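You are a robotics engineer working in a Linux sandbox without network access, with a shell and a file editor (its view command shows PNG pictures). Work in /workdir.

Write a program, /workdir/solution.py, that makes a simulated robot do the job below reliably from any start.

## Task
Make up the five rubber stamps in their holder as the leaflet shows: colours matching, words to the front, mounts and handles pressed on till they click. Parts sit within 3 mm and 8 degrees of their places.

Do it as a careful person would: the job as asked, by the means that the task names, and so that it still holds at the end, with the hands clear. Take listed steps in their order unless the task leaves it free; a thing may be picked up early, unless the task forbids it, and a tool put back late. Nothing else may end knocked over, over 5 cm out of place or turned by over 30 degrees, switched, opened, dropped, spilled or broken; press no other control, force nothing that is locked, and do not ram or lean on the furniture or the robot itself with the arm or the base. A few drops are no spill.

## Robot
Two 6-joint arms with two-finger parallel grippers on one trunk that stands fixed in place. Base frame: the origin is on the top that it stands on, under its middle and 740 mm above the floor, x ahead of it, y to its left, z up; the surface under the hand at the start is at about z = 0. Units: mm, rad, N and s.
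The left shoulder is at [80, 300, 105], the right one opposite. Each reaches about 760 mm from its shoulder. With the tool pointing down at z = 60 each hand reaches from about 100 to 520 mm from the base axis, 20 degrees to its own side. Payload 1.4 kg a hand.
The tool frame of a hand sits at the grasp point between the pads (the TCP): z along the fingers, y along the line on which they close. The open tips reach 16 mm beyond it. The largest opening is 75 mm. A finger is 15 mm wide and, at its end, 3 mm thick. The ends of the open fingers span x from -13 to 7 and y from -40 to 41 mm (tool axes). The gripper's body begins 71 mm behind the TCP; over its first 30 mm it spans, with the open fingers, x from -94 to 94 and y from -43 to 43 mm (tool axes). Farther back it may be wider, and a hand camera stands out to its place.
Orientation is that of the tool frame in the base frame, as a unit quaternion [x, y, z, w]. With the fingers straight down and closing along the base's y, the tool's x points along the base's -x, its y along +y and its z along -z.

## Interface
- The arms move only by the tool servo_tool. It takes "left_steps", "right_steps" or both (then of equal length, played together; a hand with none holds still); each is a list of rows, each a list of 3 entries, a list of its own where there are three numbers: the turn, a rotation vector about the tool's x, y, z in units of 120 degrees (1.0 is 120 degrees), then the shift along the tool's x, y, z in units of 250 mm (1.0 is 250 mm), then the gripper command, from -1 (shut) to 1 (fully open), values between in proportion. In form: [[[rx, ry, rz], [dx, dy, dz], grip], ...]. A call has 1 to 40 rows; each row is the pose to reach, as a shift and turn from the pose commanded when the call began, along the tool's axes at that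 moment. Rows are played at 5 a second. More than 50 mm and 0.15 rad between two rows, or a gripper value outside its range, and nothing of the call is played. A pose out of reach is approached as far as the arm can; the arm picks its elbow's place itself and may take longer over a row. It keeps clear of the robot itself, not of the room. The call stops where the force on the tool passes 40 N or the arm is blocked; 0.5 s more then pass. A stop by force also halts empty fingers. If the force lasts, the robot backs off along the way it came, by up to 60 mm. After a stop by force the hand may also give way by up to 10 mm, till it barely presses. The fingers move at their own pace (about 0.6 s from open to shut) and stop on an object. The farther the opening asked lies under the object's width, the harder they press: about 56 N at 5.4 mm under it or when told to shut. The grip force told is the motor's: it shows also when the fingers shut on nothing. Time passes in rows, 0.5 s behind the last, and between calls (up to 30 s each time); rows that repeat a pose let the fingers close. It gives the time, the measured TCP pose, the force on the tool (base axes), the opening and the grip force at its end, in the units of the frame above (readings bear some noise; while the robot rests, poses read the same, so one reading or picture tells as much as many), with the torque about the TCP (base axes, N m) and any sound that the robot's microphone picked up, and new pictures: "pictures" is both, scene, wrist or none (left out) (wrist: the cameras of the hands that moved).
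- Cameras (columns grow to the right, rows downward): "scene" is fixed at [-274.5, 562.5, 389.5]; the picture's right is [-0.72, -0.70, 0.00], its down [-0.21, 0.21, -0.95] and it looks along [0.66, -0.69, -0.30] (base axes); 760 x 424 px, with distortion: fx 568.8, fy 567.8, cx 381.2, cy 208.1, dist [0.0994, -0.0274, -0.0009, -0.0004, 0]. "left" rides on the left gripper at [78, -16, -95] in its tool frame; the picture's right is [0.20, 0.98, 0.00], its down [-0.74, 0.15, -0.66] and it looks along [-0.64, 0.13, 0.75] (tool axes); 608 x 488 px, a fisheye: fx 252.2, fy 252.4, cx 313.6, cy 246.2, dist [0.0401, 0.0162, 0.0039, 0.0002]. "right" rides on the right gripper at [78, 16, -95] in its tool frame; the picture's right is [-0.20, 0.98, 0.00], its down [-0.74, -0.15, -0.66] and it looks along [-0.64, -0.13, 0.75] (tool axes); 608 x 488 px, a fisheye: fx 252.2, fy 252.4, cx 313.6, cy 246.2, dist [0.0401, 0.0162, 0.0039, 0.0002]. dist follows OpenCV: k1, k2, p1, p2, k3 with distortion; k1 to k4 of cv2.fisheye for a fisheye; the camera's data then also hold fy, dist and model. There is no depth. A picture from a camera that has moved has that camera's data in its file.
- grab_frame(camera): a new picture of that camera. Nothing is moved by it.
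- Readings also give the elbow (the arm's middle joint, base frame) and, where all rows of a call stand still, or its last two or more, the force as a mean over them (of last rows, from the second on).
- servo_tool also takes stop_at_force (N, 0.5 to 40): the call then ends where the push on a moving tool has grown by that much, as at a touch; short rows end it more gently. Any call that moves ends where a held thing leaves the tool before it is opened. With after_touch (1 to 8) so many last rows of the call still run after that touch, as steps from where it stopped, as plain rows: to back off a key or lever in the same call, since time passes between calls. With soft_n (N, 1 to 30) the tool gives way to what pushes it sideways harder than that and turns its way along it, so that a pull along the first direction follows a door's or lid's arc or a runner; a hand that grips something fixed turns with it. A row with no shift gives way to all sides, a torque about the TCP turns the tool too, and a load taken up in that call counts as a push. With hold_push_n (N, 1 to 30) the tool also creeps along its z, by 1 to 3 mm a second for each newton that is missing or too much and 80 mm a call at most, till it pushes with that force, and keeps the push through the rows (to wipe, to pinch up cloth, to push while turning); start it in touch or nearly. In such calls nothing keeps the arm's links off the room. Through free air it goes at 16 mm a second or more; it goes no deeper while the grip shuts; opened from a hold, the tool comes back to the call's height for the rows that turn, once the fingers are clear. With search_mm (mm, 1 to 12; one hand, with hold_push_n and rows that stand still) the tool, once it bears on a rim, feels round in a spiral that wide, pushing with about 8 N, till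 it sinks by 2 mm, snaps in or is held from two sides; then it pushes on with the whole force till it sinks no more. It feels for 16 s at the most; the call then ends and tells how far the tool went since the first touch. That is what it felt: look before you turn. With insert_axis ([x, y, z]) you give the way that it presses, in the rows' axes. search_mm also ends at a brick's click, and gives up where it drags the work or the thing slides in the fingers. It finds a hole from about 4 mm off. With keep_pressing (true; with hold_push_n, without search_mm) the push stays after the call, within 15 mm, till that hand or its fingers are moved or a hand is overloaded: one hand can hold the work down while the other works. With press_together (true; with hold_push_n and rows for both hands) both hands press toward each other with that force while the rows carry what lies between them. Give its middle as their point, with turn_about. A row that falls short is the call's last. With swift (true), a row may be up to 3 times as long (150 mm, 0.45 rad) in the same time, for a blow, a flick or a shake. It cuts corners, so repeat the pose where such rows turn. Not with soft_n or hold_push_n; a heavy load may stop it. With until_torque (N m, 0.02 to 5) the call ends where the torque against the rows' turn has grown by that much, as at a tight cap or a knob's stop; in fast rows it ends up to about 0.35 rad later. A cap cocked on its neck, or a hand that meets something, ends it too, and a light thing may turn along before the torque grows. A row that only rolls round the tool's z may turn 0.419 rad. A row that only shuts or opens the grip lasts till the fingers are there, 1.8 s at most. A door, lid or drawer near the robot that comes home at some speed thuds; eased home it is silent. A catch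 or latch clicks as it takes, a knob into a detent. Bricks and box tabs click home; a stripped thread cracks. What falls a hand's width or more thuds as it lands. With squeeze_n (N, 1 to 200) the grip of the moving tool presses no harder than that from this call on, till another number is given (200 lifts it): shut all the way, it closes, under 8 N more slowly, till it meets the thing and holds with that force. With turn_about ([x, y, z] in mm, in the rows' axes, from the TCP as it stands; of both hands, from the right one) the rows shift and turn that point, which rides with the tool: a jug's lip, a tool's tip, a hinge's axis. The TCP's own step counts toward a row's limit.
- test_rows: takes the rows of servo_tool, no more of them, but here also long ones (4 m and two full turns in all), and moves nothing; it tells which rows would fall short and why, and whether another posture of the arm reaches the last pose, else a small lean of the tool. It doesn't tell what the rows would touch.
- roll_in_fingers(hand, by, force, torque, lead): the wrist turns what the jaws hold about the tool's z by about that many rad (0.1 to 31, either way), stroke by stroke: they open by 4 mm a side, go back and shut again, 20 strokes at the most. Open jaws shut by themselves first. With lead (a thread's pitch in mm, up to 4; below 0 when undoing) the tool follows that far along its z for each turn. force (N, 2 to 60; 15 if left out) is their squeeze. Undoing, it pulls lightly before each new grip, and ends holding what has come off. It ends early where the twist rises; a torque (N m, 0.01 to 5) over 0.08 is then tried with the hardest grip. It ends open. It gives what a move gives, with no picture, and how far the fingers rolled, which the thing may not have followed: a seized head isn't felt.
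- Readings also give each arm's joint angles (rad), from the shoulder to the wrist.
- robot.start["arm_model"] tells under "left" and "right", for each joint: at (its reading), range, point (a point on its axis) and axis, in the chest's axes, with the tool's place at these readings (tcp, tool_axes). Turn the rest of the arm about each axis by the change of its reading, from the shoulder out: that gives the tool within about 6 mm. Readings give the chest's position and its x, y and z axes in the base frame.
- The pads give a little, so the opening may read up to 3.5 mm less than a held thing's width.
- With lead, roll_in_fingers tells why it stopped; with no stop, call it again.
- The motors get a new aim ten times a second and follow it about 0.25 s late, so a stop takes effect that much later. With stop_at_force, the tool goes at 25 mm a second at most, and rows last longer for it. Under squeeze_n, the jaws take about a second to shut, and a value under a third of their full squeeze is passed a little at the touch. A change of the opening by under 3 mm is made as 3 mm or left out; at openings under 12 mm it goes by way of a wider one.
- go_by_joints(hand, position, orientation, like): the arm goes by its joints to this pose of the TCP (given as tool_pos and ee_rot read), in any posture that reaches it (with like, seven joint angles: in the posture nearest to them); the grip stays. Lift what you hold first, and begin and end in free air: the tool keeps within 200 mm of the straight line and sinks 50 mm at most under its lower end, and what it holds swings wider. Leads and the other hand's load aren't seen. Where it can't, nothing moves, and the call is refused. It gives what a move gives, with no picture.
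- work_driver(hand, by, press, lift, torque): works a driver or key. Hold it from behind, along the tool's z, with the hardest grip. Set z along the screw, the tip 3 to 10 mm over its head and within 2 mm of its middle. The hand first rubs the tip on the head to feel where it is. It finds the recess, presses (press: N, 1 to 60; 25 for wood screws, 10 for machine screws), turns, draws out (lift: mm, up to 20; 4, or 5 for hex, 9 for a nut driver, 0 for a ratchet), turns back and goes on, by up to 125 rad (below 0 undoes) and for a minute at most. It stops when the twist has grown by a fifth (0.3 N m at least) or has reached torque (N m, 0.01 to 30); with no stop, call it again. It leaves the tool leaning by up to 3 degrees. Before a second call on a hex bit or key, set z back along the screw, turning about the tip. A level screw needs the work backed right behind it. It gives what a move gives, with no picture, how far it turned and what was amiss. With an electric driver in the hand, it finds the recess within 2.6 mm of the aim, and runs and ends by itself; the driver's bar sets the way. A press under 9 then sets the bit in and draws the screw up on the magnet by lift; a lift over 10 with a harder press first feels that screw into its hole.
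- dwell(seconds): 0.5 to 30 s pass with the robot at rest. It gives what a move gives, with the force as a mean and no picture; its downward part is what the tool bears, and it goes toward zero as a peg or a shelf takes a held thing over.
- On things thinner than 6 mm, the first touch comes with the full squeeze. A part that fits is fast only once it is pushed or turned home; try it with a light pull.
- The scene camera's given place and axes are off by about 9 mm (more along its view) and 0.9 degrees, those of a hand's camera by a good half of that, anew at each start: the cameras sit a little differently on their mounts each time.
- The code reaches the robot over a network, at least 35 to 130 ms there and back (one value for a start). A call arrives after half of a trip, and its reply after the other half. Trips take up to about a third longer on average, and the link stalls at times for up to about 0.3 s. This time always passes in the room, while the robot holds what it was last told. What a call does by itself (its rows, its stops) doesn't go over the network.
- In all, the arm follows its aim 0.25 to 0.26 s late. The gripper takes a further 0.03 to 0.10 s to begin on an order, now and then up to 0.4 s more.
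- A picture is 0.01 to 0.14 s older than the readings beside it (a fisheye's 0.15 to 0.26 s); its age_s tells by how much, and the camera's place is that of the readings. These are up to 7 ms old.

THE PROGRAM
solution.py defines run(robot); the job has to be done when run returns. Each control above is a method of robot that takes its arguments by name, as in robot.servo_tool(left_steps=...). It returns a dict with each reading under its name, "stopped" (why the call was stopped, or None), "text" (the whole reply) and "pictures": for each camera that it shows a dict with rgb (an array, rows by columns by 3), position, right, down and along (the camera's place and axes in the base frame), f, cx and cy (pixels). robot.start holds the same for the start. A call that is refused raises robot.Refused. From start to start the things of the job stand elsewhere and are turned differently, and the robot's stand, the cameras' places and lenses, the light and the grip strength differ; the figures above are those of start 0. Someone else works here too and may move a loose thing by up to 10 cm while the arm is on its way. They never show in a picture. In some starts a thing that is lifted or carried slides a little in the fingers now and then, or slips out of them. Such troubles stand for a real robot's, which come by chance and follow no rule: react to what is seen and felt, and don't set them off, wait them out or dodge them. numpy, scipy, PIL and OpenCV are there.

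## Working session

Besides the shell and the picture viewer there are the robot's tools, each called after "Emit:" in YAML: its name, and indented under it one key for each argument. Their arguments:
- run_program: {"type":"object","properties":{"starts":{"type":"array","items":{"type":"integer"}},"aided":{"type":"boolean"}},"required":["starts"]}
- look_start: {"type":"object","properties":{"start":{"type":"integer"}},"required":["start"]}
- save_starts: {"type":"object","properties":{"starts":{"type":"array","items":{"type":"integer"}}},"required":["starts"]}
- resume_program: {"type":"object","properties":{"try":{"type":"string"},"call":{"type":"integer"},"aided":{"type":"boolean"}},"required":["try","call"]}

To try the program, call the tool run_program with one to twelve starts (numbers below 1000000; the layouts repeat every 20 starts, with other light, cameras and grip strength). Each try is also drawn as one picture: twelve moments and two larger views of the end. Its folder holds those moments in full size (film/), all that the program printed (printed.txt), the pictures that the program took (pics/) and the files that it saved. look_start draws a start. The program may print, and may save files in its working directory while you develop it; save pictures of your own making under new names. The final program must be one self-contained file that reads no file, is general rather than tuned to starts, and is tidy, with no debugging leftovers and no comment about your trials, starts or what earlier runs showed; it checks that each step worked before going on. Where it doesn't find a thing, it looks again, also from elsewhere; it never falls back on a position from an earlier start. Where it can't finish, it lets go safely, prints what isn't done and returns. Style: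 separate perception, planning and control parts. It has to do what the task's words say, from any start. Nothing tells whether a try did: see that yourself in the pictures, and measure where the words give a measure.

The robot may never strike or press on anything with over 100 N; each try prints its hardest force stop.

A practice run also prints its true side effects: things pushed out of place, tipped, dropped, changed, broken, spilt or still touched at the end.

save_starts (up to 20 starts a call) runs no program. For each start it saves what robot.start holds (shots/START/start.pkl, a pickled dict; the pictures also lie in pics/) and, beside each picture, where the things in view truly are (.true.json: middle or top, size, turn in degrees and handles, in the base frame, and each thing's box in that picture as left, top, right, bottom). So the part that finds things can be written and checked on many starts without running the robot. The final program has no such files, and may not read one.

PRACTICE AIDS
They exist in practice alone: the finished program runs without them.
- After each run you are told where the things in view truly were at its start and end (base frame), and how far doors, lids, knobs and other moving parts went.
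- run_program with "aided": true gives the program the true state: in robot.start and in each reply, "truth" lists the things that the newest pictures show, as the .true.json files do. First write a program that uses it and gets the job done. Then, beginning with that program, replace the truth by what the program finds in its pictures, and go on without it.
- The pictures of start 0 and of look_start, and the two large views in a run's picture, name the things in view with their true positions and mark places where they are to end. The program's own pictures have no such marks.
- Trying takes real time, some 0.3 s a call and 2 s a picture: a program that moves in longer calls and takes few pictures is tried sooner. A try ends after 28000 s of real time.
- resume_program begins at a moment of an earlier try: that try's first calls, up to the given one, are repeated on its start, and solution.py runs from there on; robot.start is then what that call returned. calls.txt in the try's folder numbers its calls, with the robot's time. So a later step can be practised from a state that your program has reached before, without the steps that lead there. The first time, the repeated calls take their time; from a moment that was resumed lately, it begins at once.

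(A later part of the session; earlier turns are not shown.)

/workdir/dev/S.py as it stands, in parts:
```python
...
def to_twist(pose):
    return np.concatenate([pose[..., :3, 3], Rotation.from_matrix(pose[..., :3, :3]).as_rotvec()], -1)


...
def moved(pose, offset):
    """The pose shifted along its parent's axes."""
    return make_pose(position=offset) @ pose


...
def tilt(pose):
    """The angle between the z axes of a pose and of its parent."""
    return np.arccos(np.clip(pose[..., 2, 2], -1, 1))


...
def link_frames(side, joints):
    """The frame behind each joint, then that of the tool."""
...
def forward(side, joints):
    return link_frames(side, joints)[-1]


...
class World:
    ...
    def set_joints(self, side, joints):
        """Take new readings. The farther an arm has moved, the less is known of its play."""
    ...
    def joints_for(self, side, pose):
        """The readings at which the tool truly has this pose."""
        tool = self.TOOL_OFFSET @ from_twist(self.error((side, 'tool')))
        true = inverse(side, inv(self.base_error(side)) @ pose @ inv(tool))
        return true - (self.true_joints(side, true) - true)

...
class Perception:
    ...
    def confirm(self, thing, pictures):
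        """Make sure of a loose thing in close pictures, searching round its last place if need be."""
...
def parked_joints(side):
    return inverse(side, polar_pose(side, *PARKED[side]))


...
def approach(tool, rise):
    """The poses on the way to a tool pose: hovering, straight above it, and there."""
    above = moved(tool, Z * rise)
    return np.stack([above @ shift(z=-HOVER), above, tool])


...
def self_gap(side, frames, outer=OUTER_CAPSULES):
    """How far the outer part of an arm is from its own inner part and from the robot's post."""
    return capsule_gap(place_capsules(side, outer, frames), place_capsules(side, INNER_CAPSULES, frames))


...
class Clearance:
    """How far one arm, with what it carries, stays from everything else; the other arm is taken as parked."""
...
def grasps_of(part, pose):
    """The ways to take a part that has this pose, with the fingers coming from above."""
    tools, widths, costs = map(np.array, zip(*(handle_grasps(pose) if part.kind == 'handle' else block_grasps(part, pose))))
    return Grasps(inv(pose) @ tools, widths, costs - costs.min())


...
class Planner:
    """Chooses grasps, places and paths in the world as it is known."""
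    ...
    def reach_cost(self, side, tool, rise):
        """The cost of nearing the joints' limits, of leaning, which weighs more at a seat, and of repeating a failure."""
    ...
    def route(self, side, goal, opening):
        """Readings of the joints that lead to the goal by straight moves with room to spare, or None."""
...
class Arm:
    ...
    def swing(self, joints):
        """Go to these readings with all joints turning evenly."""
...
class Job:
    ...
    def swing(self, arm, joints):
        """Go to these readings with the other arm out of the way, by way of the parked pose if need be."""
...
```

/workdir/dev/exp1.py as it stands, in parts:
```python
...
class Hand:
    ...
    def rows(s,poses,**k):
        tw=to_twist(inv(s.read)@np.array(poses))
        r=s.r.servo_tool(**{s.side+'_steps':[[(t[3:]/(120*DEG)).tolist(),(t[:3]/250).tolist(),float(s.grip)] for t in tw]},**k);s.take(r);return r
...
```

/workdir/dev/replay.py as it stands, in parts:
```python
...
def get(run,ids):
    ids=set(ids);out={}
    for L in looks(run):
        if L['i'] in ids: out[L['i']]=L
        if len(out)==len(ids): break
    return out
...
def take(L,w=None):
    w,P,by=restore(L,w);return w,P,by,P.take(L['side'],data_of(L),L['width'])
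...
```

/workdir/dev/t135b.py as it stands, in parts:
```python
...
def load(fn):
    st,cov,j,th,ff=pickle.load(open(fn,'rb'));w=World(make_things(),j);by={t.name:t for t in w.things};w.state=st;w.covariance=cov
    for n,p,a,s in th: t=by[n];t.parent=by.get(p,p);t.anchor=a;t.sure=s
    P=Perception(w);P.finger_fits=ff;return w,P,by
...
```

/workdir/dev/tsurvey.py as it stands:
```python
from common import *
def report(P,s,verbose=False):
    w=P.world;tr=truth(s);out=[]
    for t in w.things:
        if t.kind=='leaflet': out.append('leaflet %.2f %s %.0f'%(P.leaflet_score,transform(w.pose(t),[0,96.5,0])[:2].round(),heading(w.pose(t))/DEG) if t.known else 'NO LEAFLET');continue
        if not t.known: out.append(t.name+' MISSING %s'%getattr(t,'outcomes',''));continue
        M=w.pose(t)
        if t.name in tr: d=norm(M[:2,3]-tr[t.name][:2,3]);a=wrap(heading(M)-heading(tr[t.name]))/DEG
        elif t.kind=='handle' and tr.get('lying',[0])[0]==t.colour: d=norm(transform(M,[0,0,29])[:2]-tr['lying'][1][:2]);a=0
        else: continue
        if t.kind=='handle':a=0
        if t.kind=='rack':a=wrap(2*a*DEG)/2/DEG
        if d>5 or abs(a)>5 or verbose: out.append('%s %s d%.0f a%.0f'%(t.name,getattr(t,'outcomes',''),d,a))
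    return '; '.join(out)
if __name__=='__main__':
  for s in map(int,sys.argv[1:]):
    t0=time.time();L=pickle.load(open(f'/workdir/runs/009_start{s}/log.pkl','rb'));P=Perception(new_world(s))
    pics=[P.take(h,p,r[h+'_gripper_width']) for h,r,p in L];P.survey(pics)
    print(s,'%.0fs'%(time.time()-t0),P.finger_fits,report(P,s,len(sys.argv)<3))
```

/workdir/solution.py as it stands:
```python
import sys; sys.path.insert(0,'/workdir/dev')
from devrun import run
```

View /workdir/runs/040_start161/v020.jpg

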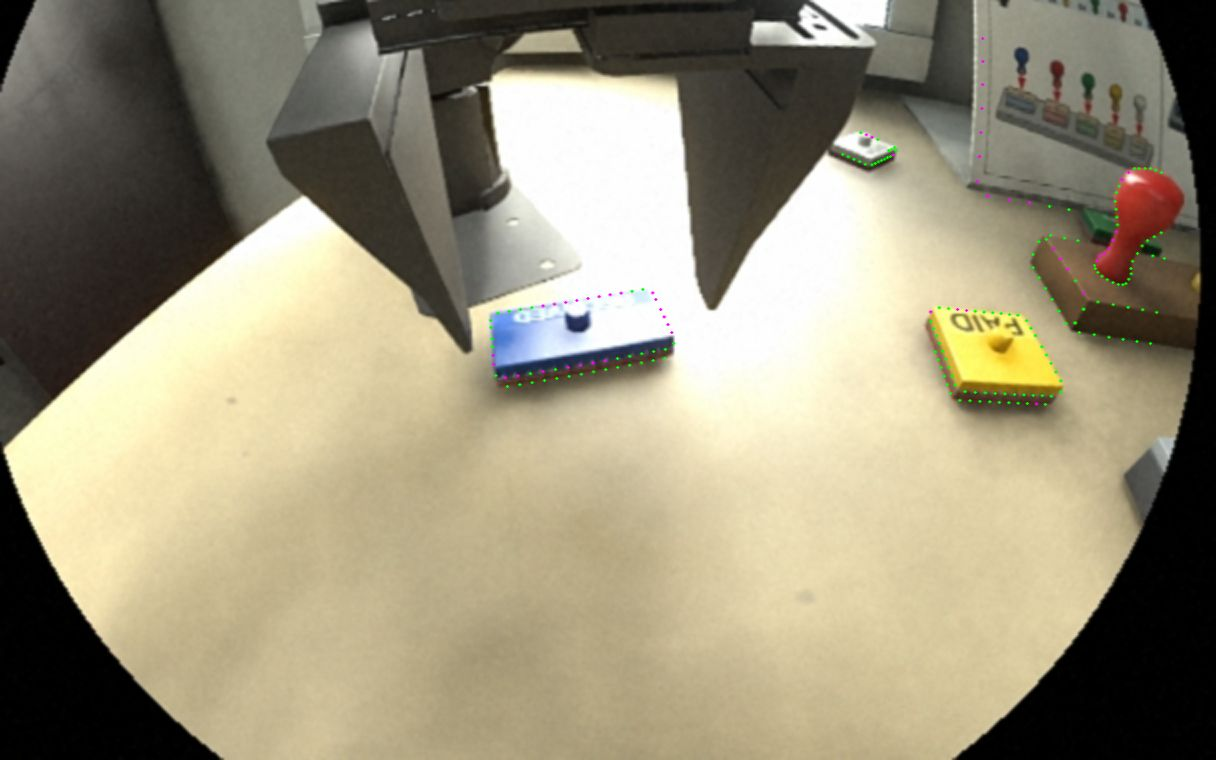

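```bash
cd /workdir; cat dev/build.py; cat dev/devrun.py | head -150; cat dev/common.py; ls dev | tr '\n' ' '; grep -n "test_rows" -r dev/*.py | cut -c1-200 | head
```

```text
import glob,re,sys
def source():
    return ''.join(open(f).read() for f in sorted(glob.glob('/workdir/src/[a-z]_*.py')))
DEV=[("'pose rows values matched seen'","'pose rows values matched seen detail'"),
("matched, len(pixels))","matched, len(pixels), (edges, pixels, normal, offset, residual, contrast))"),
("        self.usable = self.lens.astype(np.float32)\n","        self.usable = self.lens.astype(np.float32); self.fits = {}\n"),
("fit.seen, default=None)\n","fit.seen, default=None); picture.fits[thing] = fit\n"),
("default=(0, before))\n","default=(0, before)); thing.outcomes = [round(o[0]) for o in outcomes]\n"),
("        if scores.max() > 0.6:\n","        self.leaflet_score = scores.max()\n        if scores.max() > 0.6:\n"),
("_gripper_width']\n","_gripper_width']; self.force = np.array(reply[f'{self.side}_ft_force'])\n")]
s=source()
if 'final' in sys.argv: open('/workdir/solution.py','w').write(s)
if 'stub' in sys.argv: open('/workdir/solution.py','w').write("import sys; sys.path.insert(0,'/workdir/dev')\nfrom devrun import run\n")
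for a,b in DEV:
    assert s.count(a)==1,a
    s=s.replace(a,b)
open('/workdir/dev/S.py','w').write(s)
"""Runs S.Job with logging: log.txt (steps), looks.pkl (pictures + world before each), vNNN.jpg."""
from common import *
import traceback,inspect,resource
from tsurvey import report
CALLS=True;CAP=700
def run(robot):
    start=int(os.getcwd().split('start')[-1].split('_')[0]);f=open('log.txt','w');lk=open('looks.pkl','wb');T0=time.time();n=[0,0];last=[None]
    def log(*a): print(*a,file=f,flush=True)
    S.LOG=log
    class Spy:
        start=robot.start;Refused=robot.Refused
        def __getattr__(s,k):
            def call(**a):
                if time.process_time()>CAP: raise RuntimeError('cpu cap')
                r=getattr(robot,k)(**a);n[1]+=1;Spy.last=r
                extra=[l for l in r['text'].split('\n') if l and not l.startswith(('left_','right_','right joints','left joints','chest','time','head pan','picture','stops so far'))] if k!='grab_frame' else []
                if extra or r.get('stopped'): log('   call',n[1],k,r.get('stopped'),[e[:110] for e in extra if e not in str(r.get('stopped'))])
                return r
            return call
    def flush():
        if last[0] is None: return
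        i,p,tag=last[0];last[0]=None;fs={t:x for t,x in p.fits.items() if x}
        cv2.imwrite('v%03d.jpg'%i,draw(p,fs.values()),[1,80])
        if tag!='survey': log('  look',i,p.side[0],tag,' '.join('%s:%d/%d'%(''.join(w[0] for w in t.name.split()).upper() if not t.colour else t.kind[0]+t.colour[0],x.matched,x.seen) for t,x in fs.items()))
    class J(Job):
        def look(s,arm):
            flush();d=arm.snapshot();w=s.world;sv=w.save();nm=lambda p:p.name if isinstance(p,Thing) else p
            fr=inspect.stack()[1:4];tag=fr[0].function if fr[0].function not in('view','check_hold') else fr[0].function+'<'+fr[1].function
            pickle.dump(dict(i=n[0],call=n[1],tag=tag,side=arm.side,data={k:(cv2.imencode('.png',v)[1] if k=='rgb' else v) for k,v in d.items()},width=arm.width,state=sv[0],cov=sv[1].astype('f4'),joints=sv[2],ff=dict(s.perception.finger_fits),part=getattr(s,'cur',None),
                things=[dict(parent=nm(t.parent),anchor=t.anchor,sure=t.sure,tumbled=t.tumbled) for t in w.things]),lk);lk.flush()
            p=s.perception.take(arm.side,d,arm.width);last[0]=(n[0],p,tag);n[0]+=1;return p
        def survey(s,*a):
            super().survey(*a);flush();log('survey',report(s.perception,start),[(h,(s.world.error((h,'joints'))/DEG).round(1).tolist()) for h in SIDES],s.perception.finger_fits)
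        def advance(s,part):
            flush();s.cur=part.name;log('==',part.name,'call',n[1],'t %.0f real %.0f'%(Spy.last.get('time',0),time.time()-T0));s.ctx=None
            try: return super().advance(part)
            except Setback as e: flush();log('  !! SETBACK',part.name,e);raise
        def grip(s,arm,part,hold,width):
            flush();P=s.world.pose(part)@hold;log('  grip',arm.side,P[:3,3].round(),'lean %.0f'%np.degrees(np.arccos(-P[2,2])),'w',width,'hold',hold[:3,3].round(1),'room %.2f'%joint_room(s.world.joints_for(arm.side,P)))
            super().grip(arm,part,hold,width);flush();s.h=hold;log('  gripped',arm.width,'inhand',s.inh(part))
        def inh(s,part): return (to_twist(s.h@s.world.local_pose(part))/[1,1,1,DEG,DEG,DEG]).round(1)
        def rel(s):
            arm,part,onto,goal=s.ctx;return (to_twist(inv(s.world.pose(onto)@goal)@s.world.pose(part))/[1,1,1,DEG,DEG,DEG]).round(1)
        def check_hold(s,arm,part,onto=None,*a):
            if onto is not None: s.drop(arm,part,'hover')
            b=s.rel() if s.ctx else ''
            try: super().check_hold(arm,part,onto,*a)
            finally: flush();log('    before',b,'after',s.rel() if s.ctx else '','inhand',s.inh(part),'w',arm.width)
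        def seat(s,arm,part,onto,goal):
            if INJ.get(part.name,'').startswith('miss'):
                m=INJ.pop(part.name);log('  INJECT',m);goal=goal@shift(5.5,0,0)
                if m=='miss2': INJ[part.name]='miss'
            s.drop(arm,part,'lift');s.drop(arm,part,'high');s.ctx=(arm,part,onto,goal);super().seat(arm,part,onto,goal);log('  seated',s.rel())
        def let_go(s,arm,part,onto,pose,rise):
            log('  let_go',onto and onto.name,s.world.pose(part)[:3,3].round(1),'clicks',arm.clicks);s.ctx=None;super().let_go(arm,part,onto,pose,rise)
        def drop(s,arm,part,mode):
            if mode=='lift' and INJ.get(part.name)=='holder' or mode=='pick' and INJ.get(part.name) in ('rack','self'):
                m=INJ.pop(part.name);t={'holder':s.holder,'rack':s.rack,'self':part}[m];log('  INJECT',m);P=s.world.pose(t)
                t.anchor=t.anchor@shift(45,-20 if m=='holder' else 25,0)@turn(Z,0.12);return
            if INJ.get(part.name)!=mode: return
            del INJ[part.name];log('  INJECT',mode)
            if mode=='high': arm.glide(moved(arm.pose(),Z*50)@turn(Y,-0.5))
            arm.read(arm.robot.servo_tool(**{arm.side+'_steps':[[[0,0,0],[0,0,0],g] for g in (1,1,1,1,-1,-1,-1,-1,-1)]}))
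        def pick(s,part):
            s.drop(None,part,'pick');return super().pick(part)
        def locate(s,thing):
            super().locate(thing);flush();M=s.world.pose(thing);log('  located',thing.name,s.world.middle(thing).round(1),'tilt %.0f head %.0f'%(tilt(M)/DEG,heading(M)/DEG),thing.tumbled,getattr(thing,'outcomes',''))
        def inspect(s):
            flush();log('== final inspect call',n[1],'t 0 real %.0f'%(time.time()-T0));return super().inspect()
        def check_seated(s,picture,part):
            r=super().check_seated(picture,part);flush();log('  check',r,(to_twist(inv(s.planner.seat_of(part)[1])@s.world.local_pose(part))/[1,1,1,DEG,DEG,DEG]).round(1));return r
    INJ=json.load(open('/workdir/dev/inject.json')).get(str(start),{})
    job=J(Spy());job.ctx=None
    he=job.perception.has_entered
    def he2(*a): r=he(*a);flush();log('    entered',r);return r
    job.perception.has_entered=he2
    for arm in job.arms.values():
        def wrap_(arm=arm,play=arm.play,cd=arm.come_down_to,rest=arm.rest):
            def c(pose,start):
                zs=[]
                def r(): z=arm.pose()[2,3]-pose[2,3];rest();zs.append('%.1f>%.1f'%(z,arm.pose()[2,3]-pose[2,3]))
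                arm.rest=r
                try: return cd(pose,start)
                finally: arm.rest=rest;log('  down',*zs)
            arm.come_down_to=c
            def p(poses,bearing_on=False):
                r=play(poses,bearing_on)
                if CALLS and bearing_on and job.ctx and job.ctx[1].parent==arm.side: log('     ',n[1],job.rel(),'F',arm.force,'STOP' if r else '')
                return r
            arm.play=p
        wrap_()
    try: job.run()
    except BaseException: log(traceback.format_exc());raise
    finally: flush();log('END cpu %.0f rss %d'%(time.process_time(),resource.getrusage(0).ru_maxrss//1000),'real %.0f calls %d looks %d'%(time.time()-T0,n[1],n[0]));print('real %.0f calls %d looks %d'%(time.time()-T0,n[1],n[0]))
import sys;sys.path.insert(0,'/workdir/dev')
import pickle,json,glob,time,os
from S import *
import S
np.set_printoptions(precision=2,suppress=True,linewidth=200)
WORD=dict(received='blue',urgent='red',copy='green',paid='yellow',void='white')
def truth(start):
    d={}
    for f in glob.glob(f'/workdir/shots/{start%20}/pics/*.true.json'):
        for t in json.load(open(f))['things']: d[t['name']]=t
    out={}
    for n,t in d.items():
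        w=n.split();c=t['centre'];M=shift(c[0],c[1],0)@turn(Z,t['yaw']*DEG)
        if w[-1]=='holder': out['holder']=M
        elif w[-1]=='die': out[w[0]+' die']=M
        elif w[-1]=='mount': out[WORD[w[0]]+' mount']=M
        elif w[-1]=='handle':
            if t['tilt']<10: out[w[0]+' handle']=M@shift(z=6)
            else: out['lying']=(w[0],np.array(c),t['yaw'])
    for k,c in enumerate(('red','yellow','white','blue','green')):
        if c+' handle' in out and ('rack' not in out or c=='white'): out['rack']=out[c+' handle']@shift(-(k-2)*62,0,-6)
    return out
def draw(pic,fits,scale=2,gain=True):
    im=pic.rgb[:380,:,::-1];im=np.clip(im*max(1,min(4,170/np.percentile(im,85))),0,255).astype(np.uint8)
    im=cv2.resize(im,None,fx=scale,fy=scale,interpolation=cv2.INTER_CUBIC)
    for f in fits:
        e,px,n,off,res,c=f.detail
        for p,r,cc in zip(px+n*(off-res)[:,None],res,c):
            cv2.circle(im,tuple(np.int32(((p+.5)*scale-.5)*16)),14,(0,255,0) if abs(r)<.9 and cc>.02 else (255,0,255),-1,16,4)
    return im[::-1,::-1].copy()
def grid(ims,cols,out='/workdir/pics/m.png'):
    ims=list(ims)
    while len(ims)%cols: ims.append(ims[0]*0)
    cv2.imwrite(out,np.vstack([np.hstack(ims[i:i+cols]) for i in range(0,len(ims),cols)]))
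def newthings():
    t=[Thing('holder','',holder_shape()),Thing('rack','',rack_shape())]
    for c in COLOURS: t+=[Thing('die',c,die_shape(c)),Thing('mount',c,mount_shape(c)),Thing('handle',c,HandleShape(c))]
    return t

def start_of(s): return pickle.load(open(f'/workdir/shots/{s%20}/start.pkl','rb'))
def read_joints(r,side): return inverse(side,make_pose(Rotation.from_quat(r[side+'_ee_rot']).as_matrix(),r[side+'_tool_pos']))
def new_world(s): st=start_of(s);return World(make_things(),{h:read_joints(st,h) for h in SIDES})
SHOW=np.array([(200,230,245),(255,80,0),(0,0,255),(0,170,0),(0,220,255),(255,255,255),(90,160,220),(30,70,130),(200,150,130),(120,70,60),(0,0,0)],np.uint8)
def classes(pic):
    e=evidence(pic.colour[:380,:,None],np.arange(len(MATERIALS)));im=SHOW[e.argmax(-1)];im[e.max(-1)<0]=(255,0,255);im[pic.usable[:380]==0]=90
    return im[::-1,::-1].copy()
def wrap(angle): return (angle + np.pi) % (2 * np.pi) - np.pi
S.py __pycache__ am.py base.py boot.py boot20.pkl boot21.pkl boot25.pkl boot27.pkl boot29.pkl boot32.pkl boot33.pkl boot35.pkl boot36.pkl boot37.pkl boot38.pkl boot39.pkl brief.py build.py cam.py common.py crop.py devrun.py ed.py exp1.py exp2.py exp3.py exp4.py exp5.py exp6.py exp7.py fing.pkl fit0.pkl fit11.pkl fit8.pkl fitb0.pkl fitb11.pkl fitb8.pkl inject.json lf.py lf2.py lspics.py mat.pkl mat.py mat2.py mont.py prof.py replay.py self.pkl sheet.py solution_v025.py solution_v030.py solution_v034.py solution_v036.py src_033 states.pkl stub_keep.py sv.py sv2.py t1.py t10.py t11.py t12.py t13.py t132.py t135.py t135b.py t135c.py t14.py t15.py t16.py t17.py t18.py t19.py t2.py t20.py t21.py t22.py t23.py t24.py t25.py t26.py t27.py t28.py t29.py t3.py t30.py t31.py t32.py t4.py t40.py t41.py t42.py t43.py t44.py t45.py t46.py t47.py t48.py t49.py t5.py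 t50.py t51.py t52.py t53.py t54.py t55.py t56.py t57.py t58.py t59.py t6.py t60.py t61.py t62.py t63.py t64.py t65.py t66.py t67.py t68.py t69.py t7.py t70.py t71.py t72.py t73.py t74.py t75.py t76.py t77.py t78.py t79.py t8.py t80.py t81.py t82.py t83.py t84.py t85.py t86.py t87.py t88.py t89.py t9.py t90.py t91.py t92.py t93.py thold.py tmap.py tplan.py tround.py tround2.py tside.py tslid.py tslid2.py tslid3.py tsurvey.py zoom.py dev/exp6.py:8:        r=robot.test_rows(**{s+'_steps':rows});print(list(r.keys()));print(r['text'][:1500]);print()
dev/exp7.py:17:    # test_rows are relative to the commanded pose; make it the measured one's known twin
dev/exp7.py:27:            try: r=robot.test_rows(**{s+'_steps':rows})
```

```bash
cd /workdir; cat src/d_world.py
```

```text
# ======================================================================================
# Perception: the filter over arms, cameras and things
# ======================================================================================

ON_TABLE = spread((30, 30, 0.1), (0.1, 0.1, 15))
MODEL_ERROR = spread(0.15, 0.1)


class Frame(namedtuple('Frame', 'pose jacobian')):
    """A pose, and how it moves along its own axes with each number of the filter's state."""

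    def then(self, step):
        return Frame(self.pose @ step, adjoint(inv(step)) @ self.jacobian)

    def seen_from(self, other):
        pose = inv(other.pose) @ self.pose
        return Frame(pose, self.jacobian - adjoint(inv(pose)) @ other.jacobian)


class Thing:
    """A thing in the room. Its parent is None for the table, the side of a hand, or another thing.

    `paint` is the colour that it is expected to show, `support` how well it was seen when it was found.
    """

    def __init__(self, kind, colour, shape):
        self.kind, self.colour, self.shape = kind, colour, shape
        self.paint, self.support = colour, 0.0
        self.name = f'{colour} {kind}' if colour else kind
        self.parent, self.anchor = None, None
        self.sure = self.tumbled = False
        self.refuted = ()

    @property
    def known(self):
        return self.anchor is not None and (not isinstance(self.parent, Thing) or self.parent.known)


class World:
    """Extended Kalman filter over the errors of the arms and cameras and the poses of the things."""

    ARM_ERRORS = {
        'base': spread((25, 15, 8), 0.15),
        'joints': np.diag(np.array([0.6, 0.6, 0.7, 3.2, 2.0, 2.2]) * DEG) ** 2,
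        'sag': np.diag(np.array([0, 0.04, 0.06, 0.3, 0.3, 0.3]) * DEG) ** 2,
        'play': np.diag(np.array([0.14, 0.08, 0.08, 0.12, 0.12, 0.12]) * DEG) ** 2,
        'tool': spread((0.5, 0.5, 1.5), 0.1),
        'camera': spread((3, 3, 6), 0.4),
    }
    TOOL_OFFSET = shift(z=-3.0)

    def __init__(self, things, start_joints):
        self.things = things
        keys = [(side, name) for side in SIDES for name in self.ARM_ERRORS] + things
        self.block = {key: slice(6 * i, 6 * i + 6) for i, key in enumerate(keys)}
        self.state = np.zeros(6 * len(keys))
        self.covariance = np.zeros((len(self.state),) * 2)
        self.joints = {}
        self.barred = {side: [] for side in SIDES}
        for side in SIDES:
            for name, covariance in self.ARM_ERRORS.items():
                self.loosen((side, name), covariance)
            # However the hand is truly turned, its fingertips are near to where they are read.
            self.set_joints(side, start_joints[side])
            self.correct(lambda: self.frame(side), self.pose(side), np.eye(3, 6) / 2.0, np.zeros(3))

    def error(self, key):
        return self.state[self.block[key]]

    def loosen(self, key, covariance):
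        self.covariance[self.block[key], self.block[key]] += covariance

    def set_joints(self, side, joints):
        """Take new readings. The farther an arm has moved, the less is known of its play."""
        travel = np.abs(joints - self.joints.get(side, joints)).max()
        kept, block = np.exp(-travel / 0.06), self.block[side, 'play']
        self.state[block] *= kept
        self.covariance[block] *= kept
        self.covariance[:, block] *= kept
        self.loosen((side, 'play'), self.ARM_ERRORS['play'] * (1 - kept ** 2))
        self.loosen((side, 'joints'), self.ARM_ERRORS['play'] * 0.05 * min(travel, 1))
        self.joints[side] = joints

    # ---- frames ----

    def varied(self, frame, key):
        frame = frame.then(from_twist(self.error(key)))
        frame.jacobian[:, self.block[key]] += np.eye(6)
        return frame

    def true_joints(self, side, joints):
        return (joints + self.error((side, 'joints')) + self.error((side, 'play'))
                + self.error((side, 'sag')) * gravity_torques(side, joints))

    def base_error(self, side):
        return shift(*ARM_BASE[side]) @ from_twist(self.error((side, 'base'))) @ shift(*-ARM_BASE[side])

    def frame(self, of):
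        """The frame of the table (None), of a hand (its side) or of a thing."""
        if of is None:
            return Frame(np.eye(4), np.zeros((6, len(self.state))))
        if of not in SIDES:
            return self.varied(self.frame(of.parent).then(of.anchor), of)
        errors = [self.error((of, name)) for name in self.ARM_ERRORS]
        return self.hand_frame(of, np.concatenate([self.joints[of], *errors]).tobytes())

    @lru_cache(maxsize=64)
    def hand_frame(self, side, _cache_key):
        frame = self.varied(self.frame(None).then(shift(*ARM_BASE[side])), (side, 'base'))
        angles, torques = self.true_joints(side, self.joints[side]) - JOINT_ZEROS, gravity_torques(side, self.joints[side])
        for i, (link, axis) in enumerate(zip(LINKS, JOINT_AXES)):
            frame = frame.then(shift(*link) @ turn(axis, angles[i]))
            for name, gain in (('joints', 1), ('play', 1), ('sag', torques[i])):
                frame.jacobian[3:, self.block[side, name].start + i] += axis * gain
        return self.varied(frame.then(FLANGE_TO_TOOL @ self.TOOL_OFFSET), (side, 'tool'))

    def camera_frame(self, side):
        return self.varied(self.frame(side).then(camera_mount(side)), (side, 'camera'))

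    def pose(self, of):
        return self.pose(of.parent) @ self.local_pose(of) if isinstance(of, Thing) else self.frame(of).pose

    def local_pose(self, thing):
        """The pose of a thing in its parent's frame."""
        return thing.anchor @ from_twist(self.error(thing))

    def local_pose_in(self, thing, other):
        return inv(self.pose(other)) @ self.pose(thing)

    def middle(self, thing):
        return transform(self.pose(thing), centre_of(thing.shape))

    def with_riders(self, thing):
        """A thing and all that stands on it."""
        on_it = [other for other in self.things if other.known and other.parent is thing]
        return [thing] + [rider for other in on_it for rider in self.with_riders(other)]

    def free_holes(self):
        """The poses in the rack at which no handle is known to stand."""
        rack = self.things[1]
        taken = np.array([handle.anchor[0, 3] for handle in self.with_riders(rack)[1:]])
        return [hole for hole in RACK_HOLES if rack.known and (np.abs(taken - hole[0, 3]) > 1).all()]

    def mount(self, side):
        return camera_mount(side) @ from_twist(self.error((side, 'camera')))

    def uncertainty(self, frame):
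        return frame.jacobian @ self.covariance @ frame.jacobian.T

    def true_frames(self, side, joints):
        """Where the links and the tool truly are at these readings."""
        frames = [self.base_error(side) @ frame for frame in link_frames(side, self.true_joints(side, joints))]
        return frames[:-1] + [frames[-1] @ self.TOOL_OFFSET @ from_twist(self.error((side, 'tool')))]

    def joints_for(self, side, pose):
        """The readings at which the tool truly has this pose."""
        tool = self.TOOL_OFFSET @ from_twist(self.error((side, 'tool')))
        true = inverse(side, inv(self.base_error(side)) @ pose @ inv(tool))
        return true - (self.true_joints(side, true) - true)

    def boxes(self, leave_out=()):
        poses = {thing: self.pose(thing) for thing in self.things if thing.known and thing not in leave_out}
        return [(pose @ box, half) for thing, pose in poses.items() for box, half in thing.shape.boxes]

    # ---- changes ----

    def save(self):
        return self.state.copy(), self.covariance.copy(), dict(self.joints), [dict(vars(thing)) for thing in self.things]

    def restore(self, saved):
        self.state, self.covariance, self.joints = (value.copy() for value in saved[:3])
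        for thing, fields in zip(self.things, saved[3]):
            vars(thing).update(fields)

    def put(self, thing, parent, pose, covariance):
        """Start afresh on a thing; pose and covariance are in the parent's axes."""
        block = self.block[thing]
        thing.parent, thing.anchor = parent, pose
        self.state[block] = self.covariance[block] = self.covariance[:, block] = 0
        self.loosen(thing, in_own_axes(pose, covariance))

    def forget(self, thing):
        """Drop what is known of a thing's place; what stands on it keeps its place on it."""
        thing.parent, thing.anchor, thing.sure, thing.support = None, None, False, 0.0

    def hand_over(self, thing, parent):
        """Leave a thing where it is, but let it ride with another parent from now on."""
        relative, block = self.frame(thing).seen_from(self.frame(parent)), self.block[thing]
        thing.parent, thing.anchor = parent, relative.pose
        self.state[block] = 0
        self.covariance[block] = relative.jacobian @ self.covariance
        self.covariance[:, block] = self.covariance @ relative.jacobian.T

    def unsettle(self, thing, covariance):
        """Allow that a thing has moved by so much along its parent's axes."""
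        self.loosen(thing, in_own_axes(self.local_pose(thing), covariance))

    def correct(self, predict, pose, rows, values, limit=np.inf):
        """Take in that `rows` times the twist from `pose` to the frame `predict()` equals `values`.

        Nothing changes if that is more surprising than `limit`; returns whether it was taken in.
        """
        before = self.state.copy()
        noise = np.eye(len(rows)) + rows @ MODEL_ERROR @ rows.T
        for _ in range(3):
            frame = predict()
            jacobian = rows @ frame.jacobian
            innovation = values - rows @ to_twist(inv(pose) @ frame.pose) + jacobian @ (self.state - before)
            weight = inv(jacobian @ self.covariance @ jacobian.T + noise)
            gain = self.covariance @ jacobian.T @ weight
            self.state = before + gain @ innovation
        if innovation @ weight @ innovation > limit:
            self.state = before
            return False
        self.covariance -= gain @ (jacobian @ self.covariance)
        self.covariance = (self.covariance + self.covariance.T) / 2
        return True
```

```bash
cd /workdir; cat dev/exp7.py; python - <<'E'
import pickle,numpy as np
d=pickle.load(open('/workdir/dev/self.pkl','rb'))
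print(type(d),len(d));print(d[0] if isinstance(d,list) else list(d)[:5])
E
grep -l "self.pkl" dev/*.py
```

```text
from common import *
def selfgap(side,J,opening=75):
    hand,opens=hand_spheres(side);hand=hand.copy();hand[:,1]+=opens*opening
    fr=link_frames(side,J);o=other_side(side);body=body_spheres(o,link_frames(o,parked_joints(o)))
    pts=np.concatenate([transform(fr[6],hand[:,:3])]+[transform(fr[i],s[:,:3]) for i,s in LINK_SPHERES.items()],1)
    rad=np.concatenate([hand[:,3]]+[s[:,3] for s in LINK_SPHERES.values()])
    return ((cdist(pts.reshape(-1,3),body[:,:3])-body[:,3]).min(1).reshape(pts.shape[:2])-rad).min(1)
def sample_J(side,rng,n):
    b=rng.uniform(-140,60,n)*(1 if side=='left' else -1);r=rng.uniform(40,420,n);h=rng.uniform(15,220,n)*rng.uniform(.3,1,n)+10
    P=polar_pose(side,b,r,h,0*b)@turn(Y,rng.normal(0,22,n)*DEG)@turn(X,rng.normal(0,16,n)*DEG)@turn(Z,rng.uniform(-115,115,n)*DEG)
    J=inverse(side,P);return J[joint_room(J)>.05]
def run(robot):
    start=int(os.getcwd().split('start')[-1]);rng=np.random.default_rng(start)
    w=World(make_things(),{s:inverse(s,read_pose(robot.start,s)) for s in SIDES});arms={s:Arm(robot,s,w) for s in SIDES}
    for s,a in arms.items():
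        a.swing(inverse(s,polar_pose(s,a.joints[0]/DEG,PARKED[s][1]+20,140,20)));a.swing(parked_joints(s));a.swing(parked_joints(s))
    # test_rows are relative to the commanded pose; make it the measured one's known twin
    out=[]
    for s,a in arms.items():
        J=sample_J(s,rng,60000);g=np.concatenate([selfgap(s,j) for j in np.array_split(J,40)]);free=J[g>72];bad=J[(g<-25)&(g>-60)];n=0;near=norm(forward(s,bad)[:,:2,3]-ARM_BASE[s][:2],axis=1)<190;bad=bad[~near|(rng.random(len(bad))<.45)]
        for T in bad:
            d=norm((free-T)*(1,1,1,.4,.4,.2),axis=1);W=free[rng.choice(np.argsort(d)[:150])]
            lead=np.linspace(a.joints,W,7)[1:]
            if selfgap(s,lead).min()<52: continue
            fine=np.linspace(W,T,200);gg=selfgap(s,fine);k=np.argmax(gg<55);path=np.r_[lead,np.linspace(W,fine[k],3)[1:],np.linspace(fine[k],T,32)]
            rows=[[(t[3:]/ROW_TURN).tolist(),(t[:3]/ROW_SHIFT).tolist(),1.] for t in to_twist(inv(a.aim)@forward(s,path))]
            try: r=robot.test_rows(**{s+'_steps':rows})
            except robot.Refused as e: print(e);continue
            out.append((s,path,r['text'],arms[other_side(s)].joints));n+=1
            if n==1100: break
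    pickle.dump(out,open('probe.pkl','wb'));print(len(out))
<class 'tuple'> 2
[([('stick', 6, array([ -11.6246056 ,    7.0252919 , -112.77638991]), array([  80.82541427,   12.0530748 , -116.46039021]), np.float64(15.821586598483304)), ('cam', 6, array([  83.33594361,   19.63290227, -104.43655859]), array([  90.1489063 ,   20.78653022, -113.79358113]), np.float64(20.88712500736339)), ('f1', 6, array([  4.20324677,  49.32639654, -32.10185301]), array([-44.13105413,  48.08179311, -31.10773089]), np.float64(15.977903876856015)), ('f2', 6, array([  4.31733389, -37.49773204,   9.24814873]), array([  6.05427346, -59.59127379, -67.04590218]), np.float64(12.053850045567843)), ('f1b', 6, array([-7.59710897, 45.38637093, 10.71597106]), array([-84.61850724,  51.3940365 , -56.08252259]), np.float64(7.20747776336808)), ('f2b', 6, array([ -9.90617732, -41.16418209,   8.52299069]), array([-83.45150845, -61.17737621, -56.83601945]), np.float64(8.667273013546078)), ('railb', 6, array([-85.55719056, -56.16212892, -88.18754731]), array([-86.6318311 ,  56.03763317, -60.44734735]), np.float64(18.48637472697743)), ('railc', 6, array([-15.89587153, -53.96327954, -73.0802786 ]), array([  4.14702502,  60.53642549, -60.32108404]), np.float64(14.230380082924665)), ('s1', 6, array([-16.63110983,  42.51192174, -63.63562164]), array([-69.92695682,  42.45124871, -60.82756237]), np.float64(31.32964925213305)), ('s2', 6, array([ -4.65979587, -49.47820776, -66.41855013]), array([-81.98630254, -49.75013162, -62.9682322 ]), np.float64(23.7401222982389)), ('w45', 3, array([ 86.64558573, -31.23367601, -54.82173618]), array([ 85.11082505,  13.33275003, -90.85280818]), np.float64(19.53712304073097)), ('fore', 2, array([ 57.50236253, -17.88020042,  56.04950404]), array([262.99122188,  21.90710234,  46.71020546]),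 np.float64(35.59156876032222)), ('f1', 6, array([ 6.65265152, 40.99937352,  9.0221014 ]), array([  0.73727626,  34.40259294, -45.93463529]), np.float64(11.065467322098058))], [('post', -1, array([ 0.29319486, -0.24957677, 21.67735289]), array([-16.46737723, -18.46632368,  -1.15483964]), np.float64(44.75724005269806)), ('post2', -1, array([-7.30665526, -5.96869354, 50.19485743]), array([-2.40158729, -0.25877915, 78.48407212]), np.float64(24.441207766569327)), ('pole', -1, array([10.57135918, -0.98909981, 60.59091085]), array([-140.20620762,    1.07640143,  488.46320371]), np.float64(8.83689005718674)), ('plate', -1, array([  65.54960426, -373.77615278,   37.08017514]), array([  65.87347633, -220.80086827,   34.03368306]), np.float64(27.725682780918078)), ('upper', 1, array([ 3.86335806, -3.79753053, 31.59156842]), array([-52.66192726,  -1.33626596, 244.31746991]), np.float64(32.82180678547835)), ('sh', 0, array([17.82101432,  2.98883576, -4.70858283]), array([ 6.27649044, -7.41491261, -3.91680546]), np.float64(39.272866698993916))]), array([ 0.39530316, -0.56475182,  1.94446574, -1.57857114, -1.52303625,
       -1.0907874 ,  0.3699746 ,  0.24320039,  0.54686989, -0.06704983,
       -0.99111298,  0.48246345, -1.0010066 , -0.70654466,  0.89216066,
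       -0.24667885, -0.98746162,  2.04749652, -1.0409675 , -1.88559925,
        0.42928676, -0.02997301, -0.65515044,  1.61836203])]
dev/t43.py
dev/t44.py
dev/t45.py
dev/t46.py
```

```bash
cd /workdir; cat > dev/exp8.py <<'E'
from replay import *
def run(robot):
    L=get('040_start161',[21])[21]
    w,P,by,pic=take(L);part=by['blue die'];P.confirm(part,[pic]);pl=Planner(w)
    arms={s:Arm(robot,s,w) for s in SIDES}
    for s,a in arms.items():
        w.set_joints(s,a.joints)
    for s,a in arms.items():
        if np.abs(a.joints-parked_joints(s)).max()>0.1:
            for v in pl.route(s,parked_joints(s),75): a.swing(v)
    pose=w.pose(part);g=grasps_of(part,pose);tools=pose@g.hold;out=[]
    for side,a in arms.items():
        rc=pl.reach_cost(side,tools,PICK_RISE);ok=np.flatnonzero(np.isfinite(rc));cl=Clearance(w,side,[part]);rows=[]
        for k in ok:
            J=w.joints_for(side,approach(tools[k],PICK_RISE))
            rows.append((-self_gap(side,link_frames(side,J)).min(),k))
        for _,k in sorted(rows)[:70]:
            if g.cost[k]>25: continue
            hs=np.arange(14,-13,-2.0)
            hover=w.joints_for(side,approach(tools[k],PICK_RISE)[0]);high=w.joints_for(side,moved(approach(tools[k],PICK_RISE)[0],Z*50))
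            J=w.joints_for(side,moved(tools[k],Z*hs[:,None]))
            path=np.r_[np.linspace(a.joints,high,15)[1:],hover[None],J]
            res=[]
            for op in (75,min(75,g.width[k]+14),g.width[k]+4):
                rws=[[(t[3:]/ROW_TURN).tolist(),(t[:3]/ROW_SHIFT).tolist(),2*op/75-1] for t in to_twist(inv(a.aim)@forward(side,path))]
                try: r=robot.test_rows(**{side+'_steps':rws})['text']
                except robot.Refused as e: r='REF '+str(e)
                res.append(r)
            out.append((side,k,g.width[k],tilt(tools[k]@DOWN)/DEG,g.hold[k][:3,3],hs,path,res))
    pickle.dump(out,open('probe.pkl','wb'));print(len(out));print(out[0][-1][0])
E
printf "import sys; sys.path.insert(0,'/workdir/dev')\nfrom exp8 import run\n" > solution.py; sed -n 88,97p runs/040_start161/calls.txt
```

```text
88 148.9 s servo_tool
89 149.9 s servo_tool
90 152.1 s servo_tool
91 157.7 s servo_tool
92 159.1 s servo_tool
93 161.9 s servo_tool
94 163.0 s dwell
95 163.1 s grab_frame
96 167.1 s servo_tool
97 168.1 s dwell
```

Emit:
resume_program:
  try: "040_start161"
  call: 89

```text
start 161: the program ran to its end; ended at 178 s after 269 calls; force stops 0; side effects: none; picture: runs/041_start161/film.png
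truly, at the start (base frame, mm): stamp holder middle [278.0, -125.0, 10.0], turned -44.0 degrees; blue stamp die middle [71.0, 161.0, 8.0], turned 164.0 degrees; red stamp die middle [153.0, -158.0, 8.0], turned 45.0 degrees; green stamp die middle [360.0, 64.0, 8.0], turned 122.0 degrees; yellow stamp die middle [185.0, 75.0, 8.0], turned 139.0 degrees; white stamp die middle [291.0, 213.0, 8.0], turned 5.0 degrees; received stamp mount middle [587.0, -197.0, 9.0], turned -53.0 degrees; blue stamp handle middle [406.0, -77.0, 35.0], turned -46.0 degrees; urgent stamp mount middle [657.0, -321.0, 9.0], turned -63.0 degrees; red stamp handle middle [277.0, 57.0, 35.0], turned -46.0 degrees; copy stamp mount middle [479.0, -391.0, 9.0], turned -16.0 degrees; green stamp handle middle [449.0, -121.0, 35.0], turned -46.0 degrees; paid stamp mount middle [475.0, -253.0, 9.0], turned -111.0 degrees; yellow stamp handle middle [320.0, 12.0, 35.0], turned -46.0 degrees; void stamp mount middle [532.0, -500.0, 9.0], turned -29.0 degrees; white stamp handle middle [363.0, -32.0, 35.0], turned -46.0 degrees
truly, at the end (base frame, mm): stamp holder middle [278.0, -125.0, 10.0], turned -44.0 degrees; blue stamp die middle [71.0, 161.0, 8.0], turned 164.0 degrees; red stamp die middle [153.0, -158.0, 8.0], turned 45.0 degrees; green stamp die middle [360.0, 64.0, 8.0], turned 122.0 degrees; yellow stamp die middle [185.0, 75.0, 8.0], turned 139.0 degrees; white stamp die middle [291.0, 213.0, 8.0], turned 5.0 degrees; received stamp mount middle [587.0, -197.0, 9.0], turned -53.0 degrees; blue stamp handle middle [406.0, -77.0, 35.0], turned -46.0 degrees; urgent stamp mount middle [657.0, -321.0, 9.0], turned -63.0 degrees; red stamp handle middle [277.0, 57.0, 35.0], turned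 -46.0 degrees; copy stamp mount middle [479.0, -391.0, 9.0], turned -16.0 degrees; green stamp handle middle [449.0, -121.0, 35.0], turned -46.0 degrees; paid stamp mount middle [475.0, -253.0, 9.0], turned -111.0 degrees; yellow stamp handle middle [320.0, 12.0, 35.0], turned -46.0 degrees; void stamp mount middle [532.0, -500.0, 9.0], turned -29.0 degrees; white stamp handle middle [363.0, -32.0, 35.0], turned -46.0 degrees
89
left hand would fall short: row 16 (row 16: the arm would meet the robot's body; short by 3.0 mm and 0.0 rad; another posture of the arm reaches the last pose)
```

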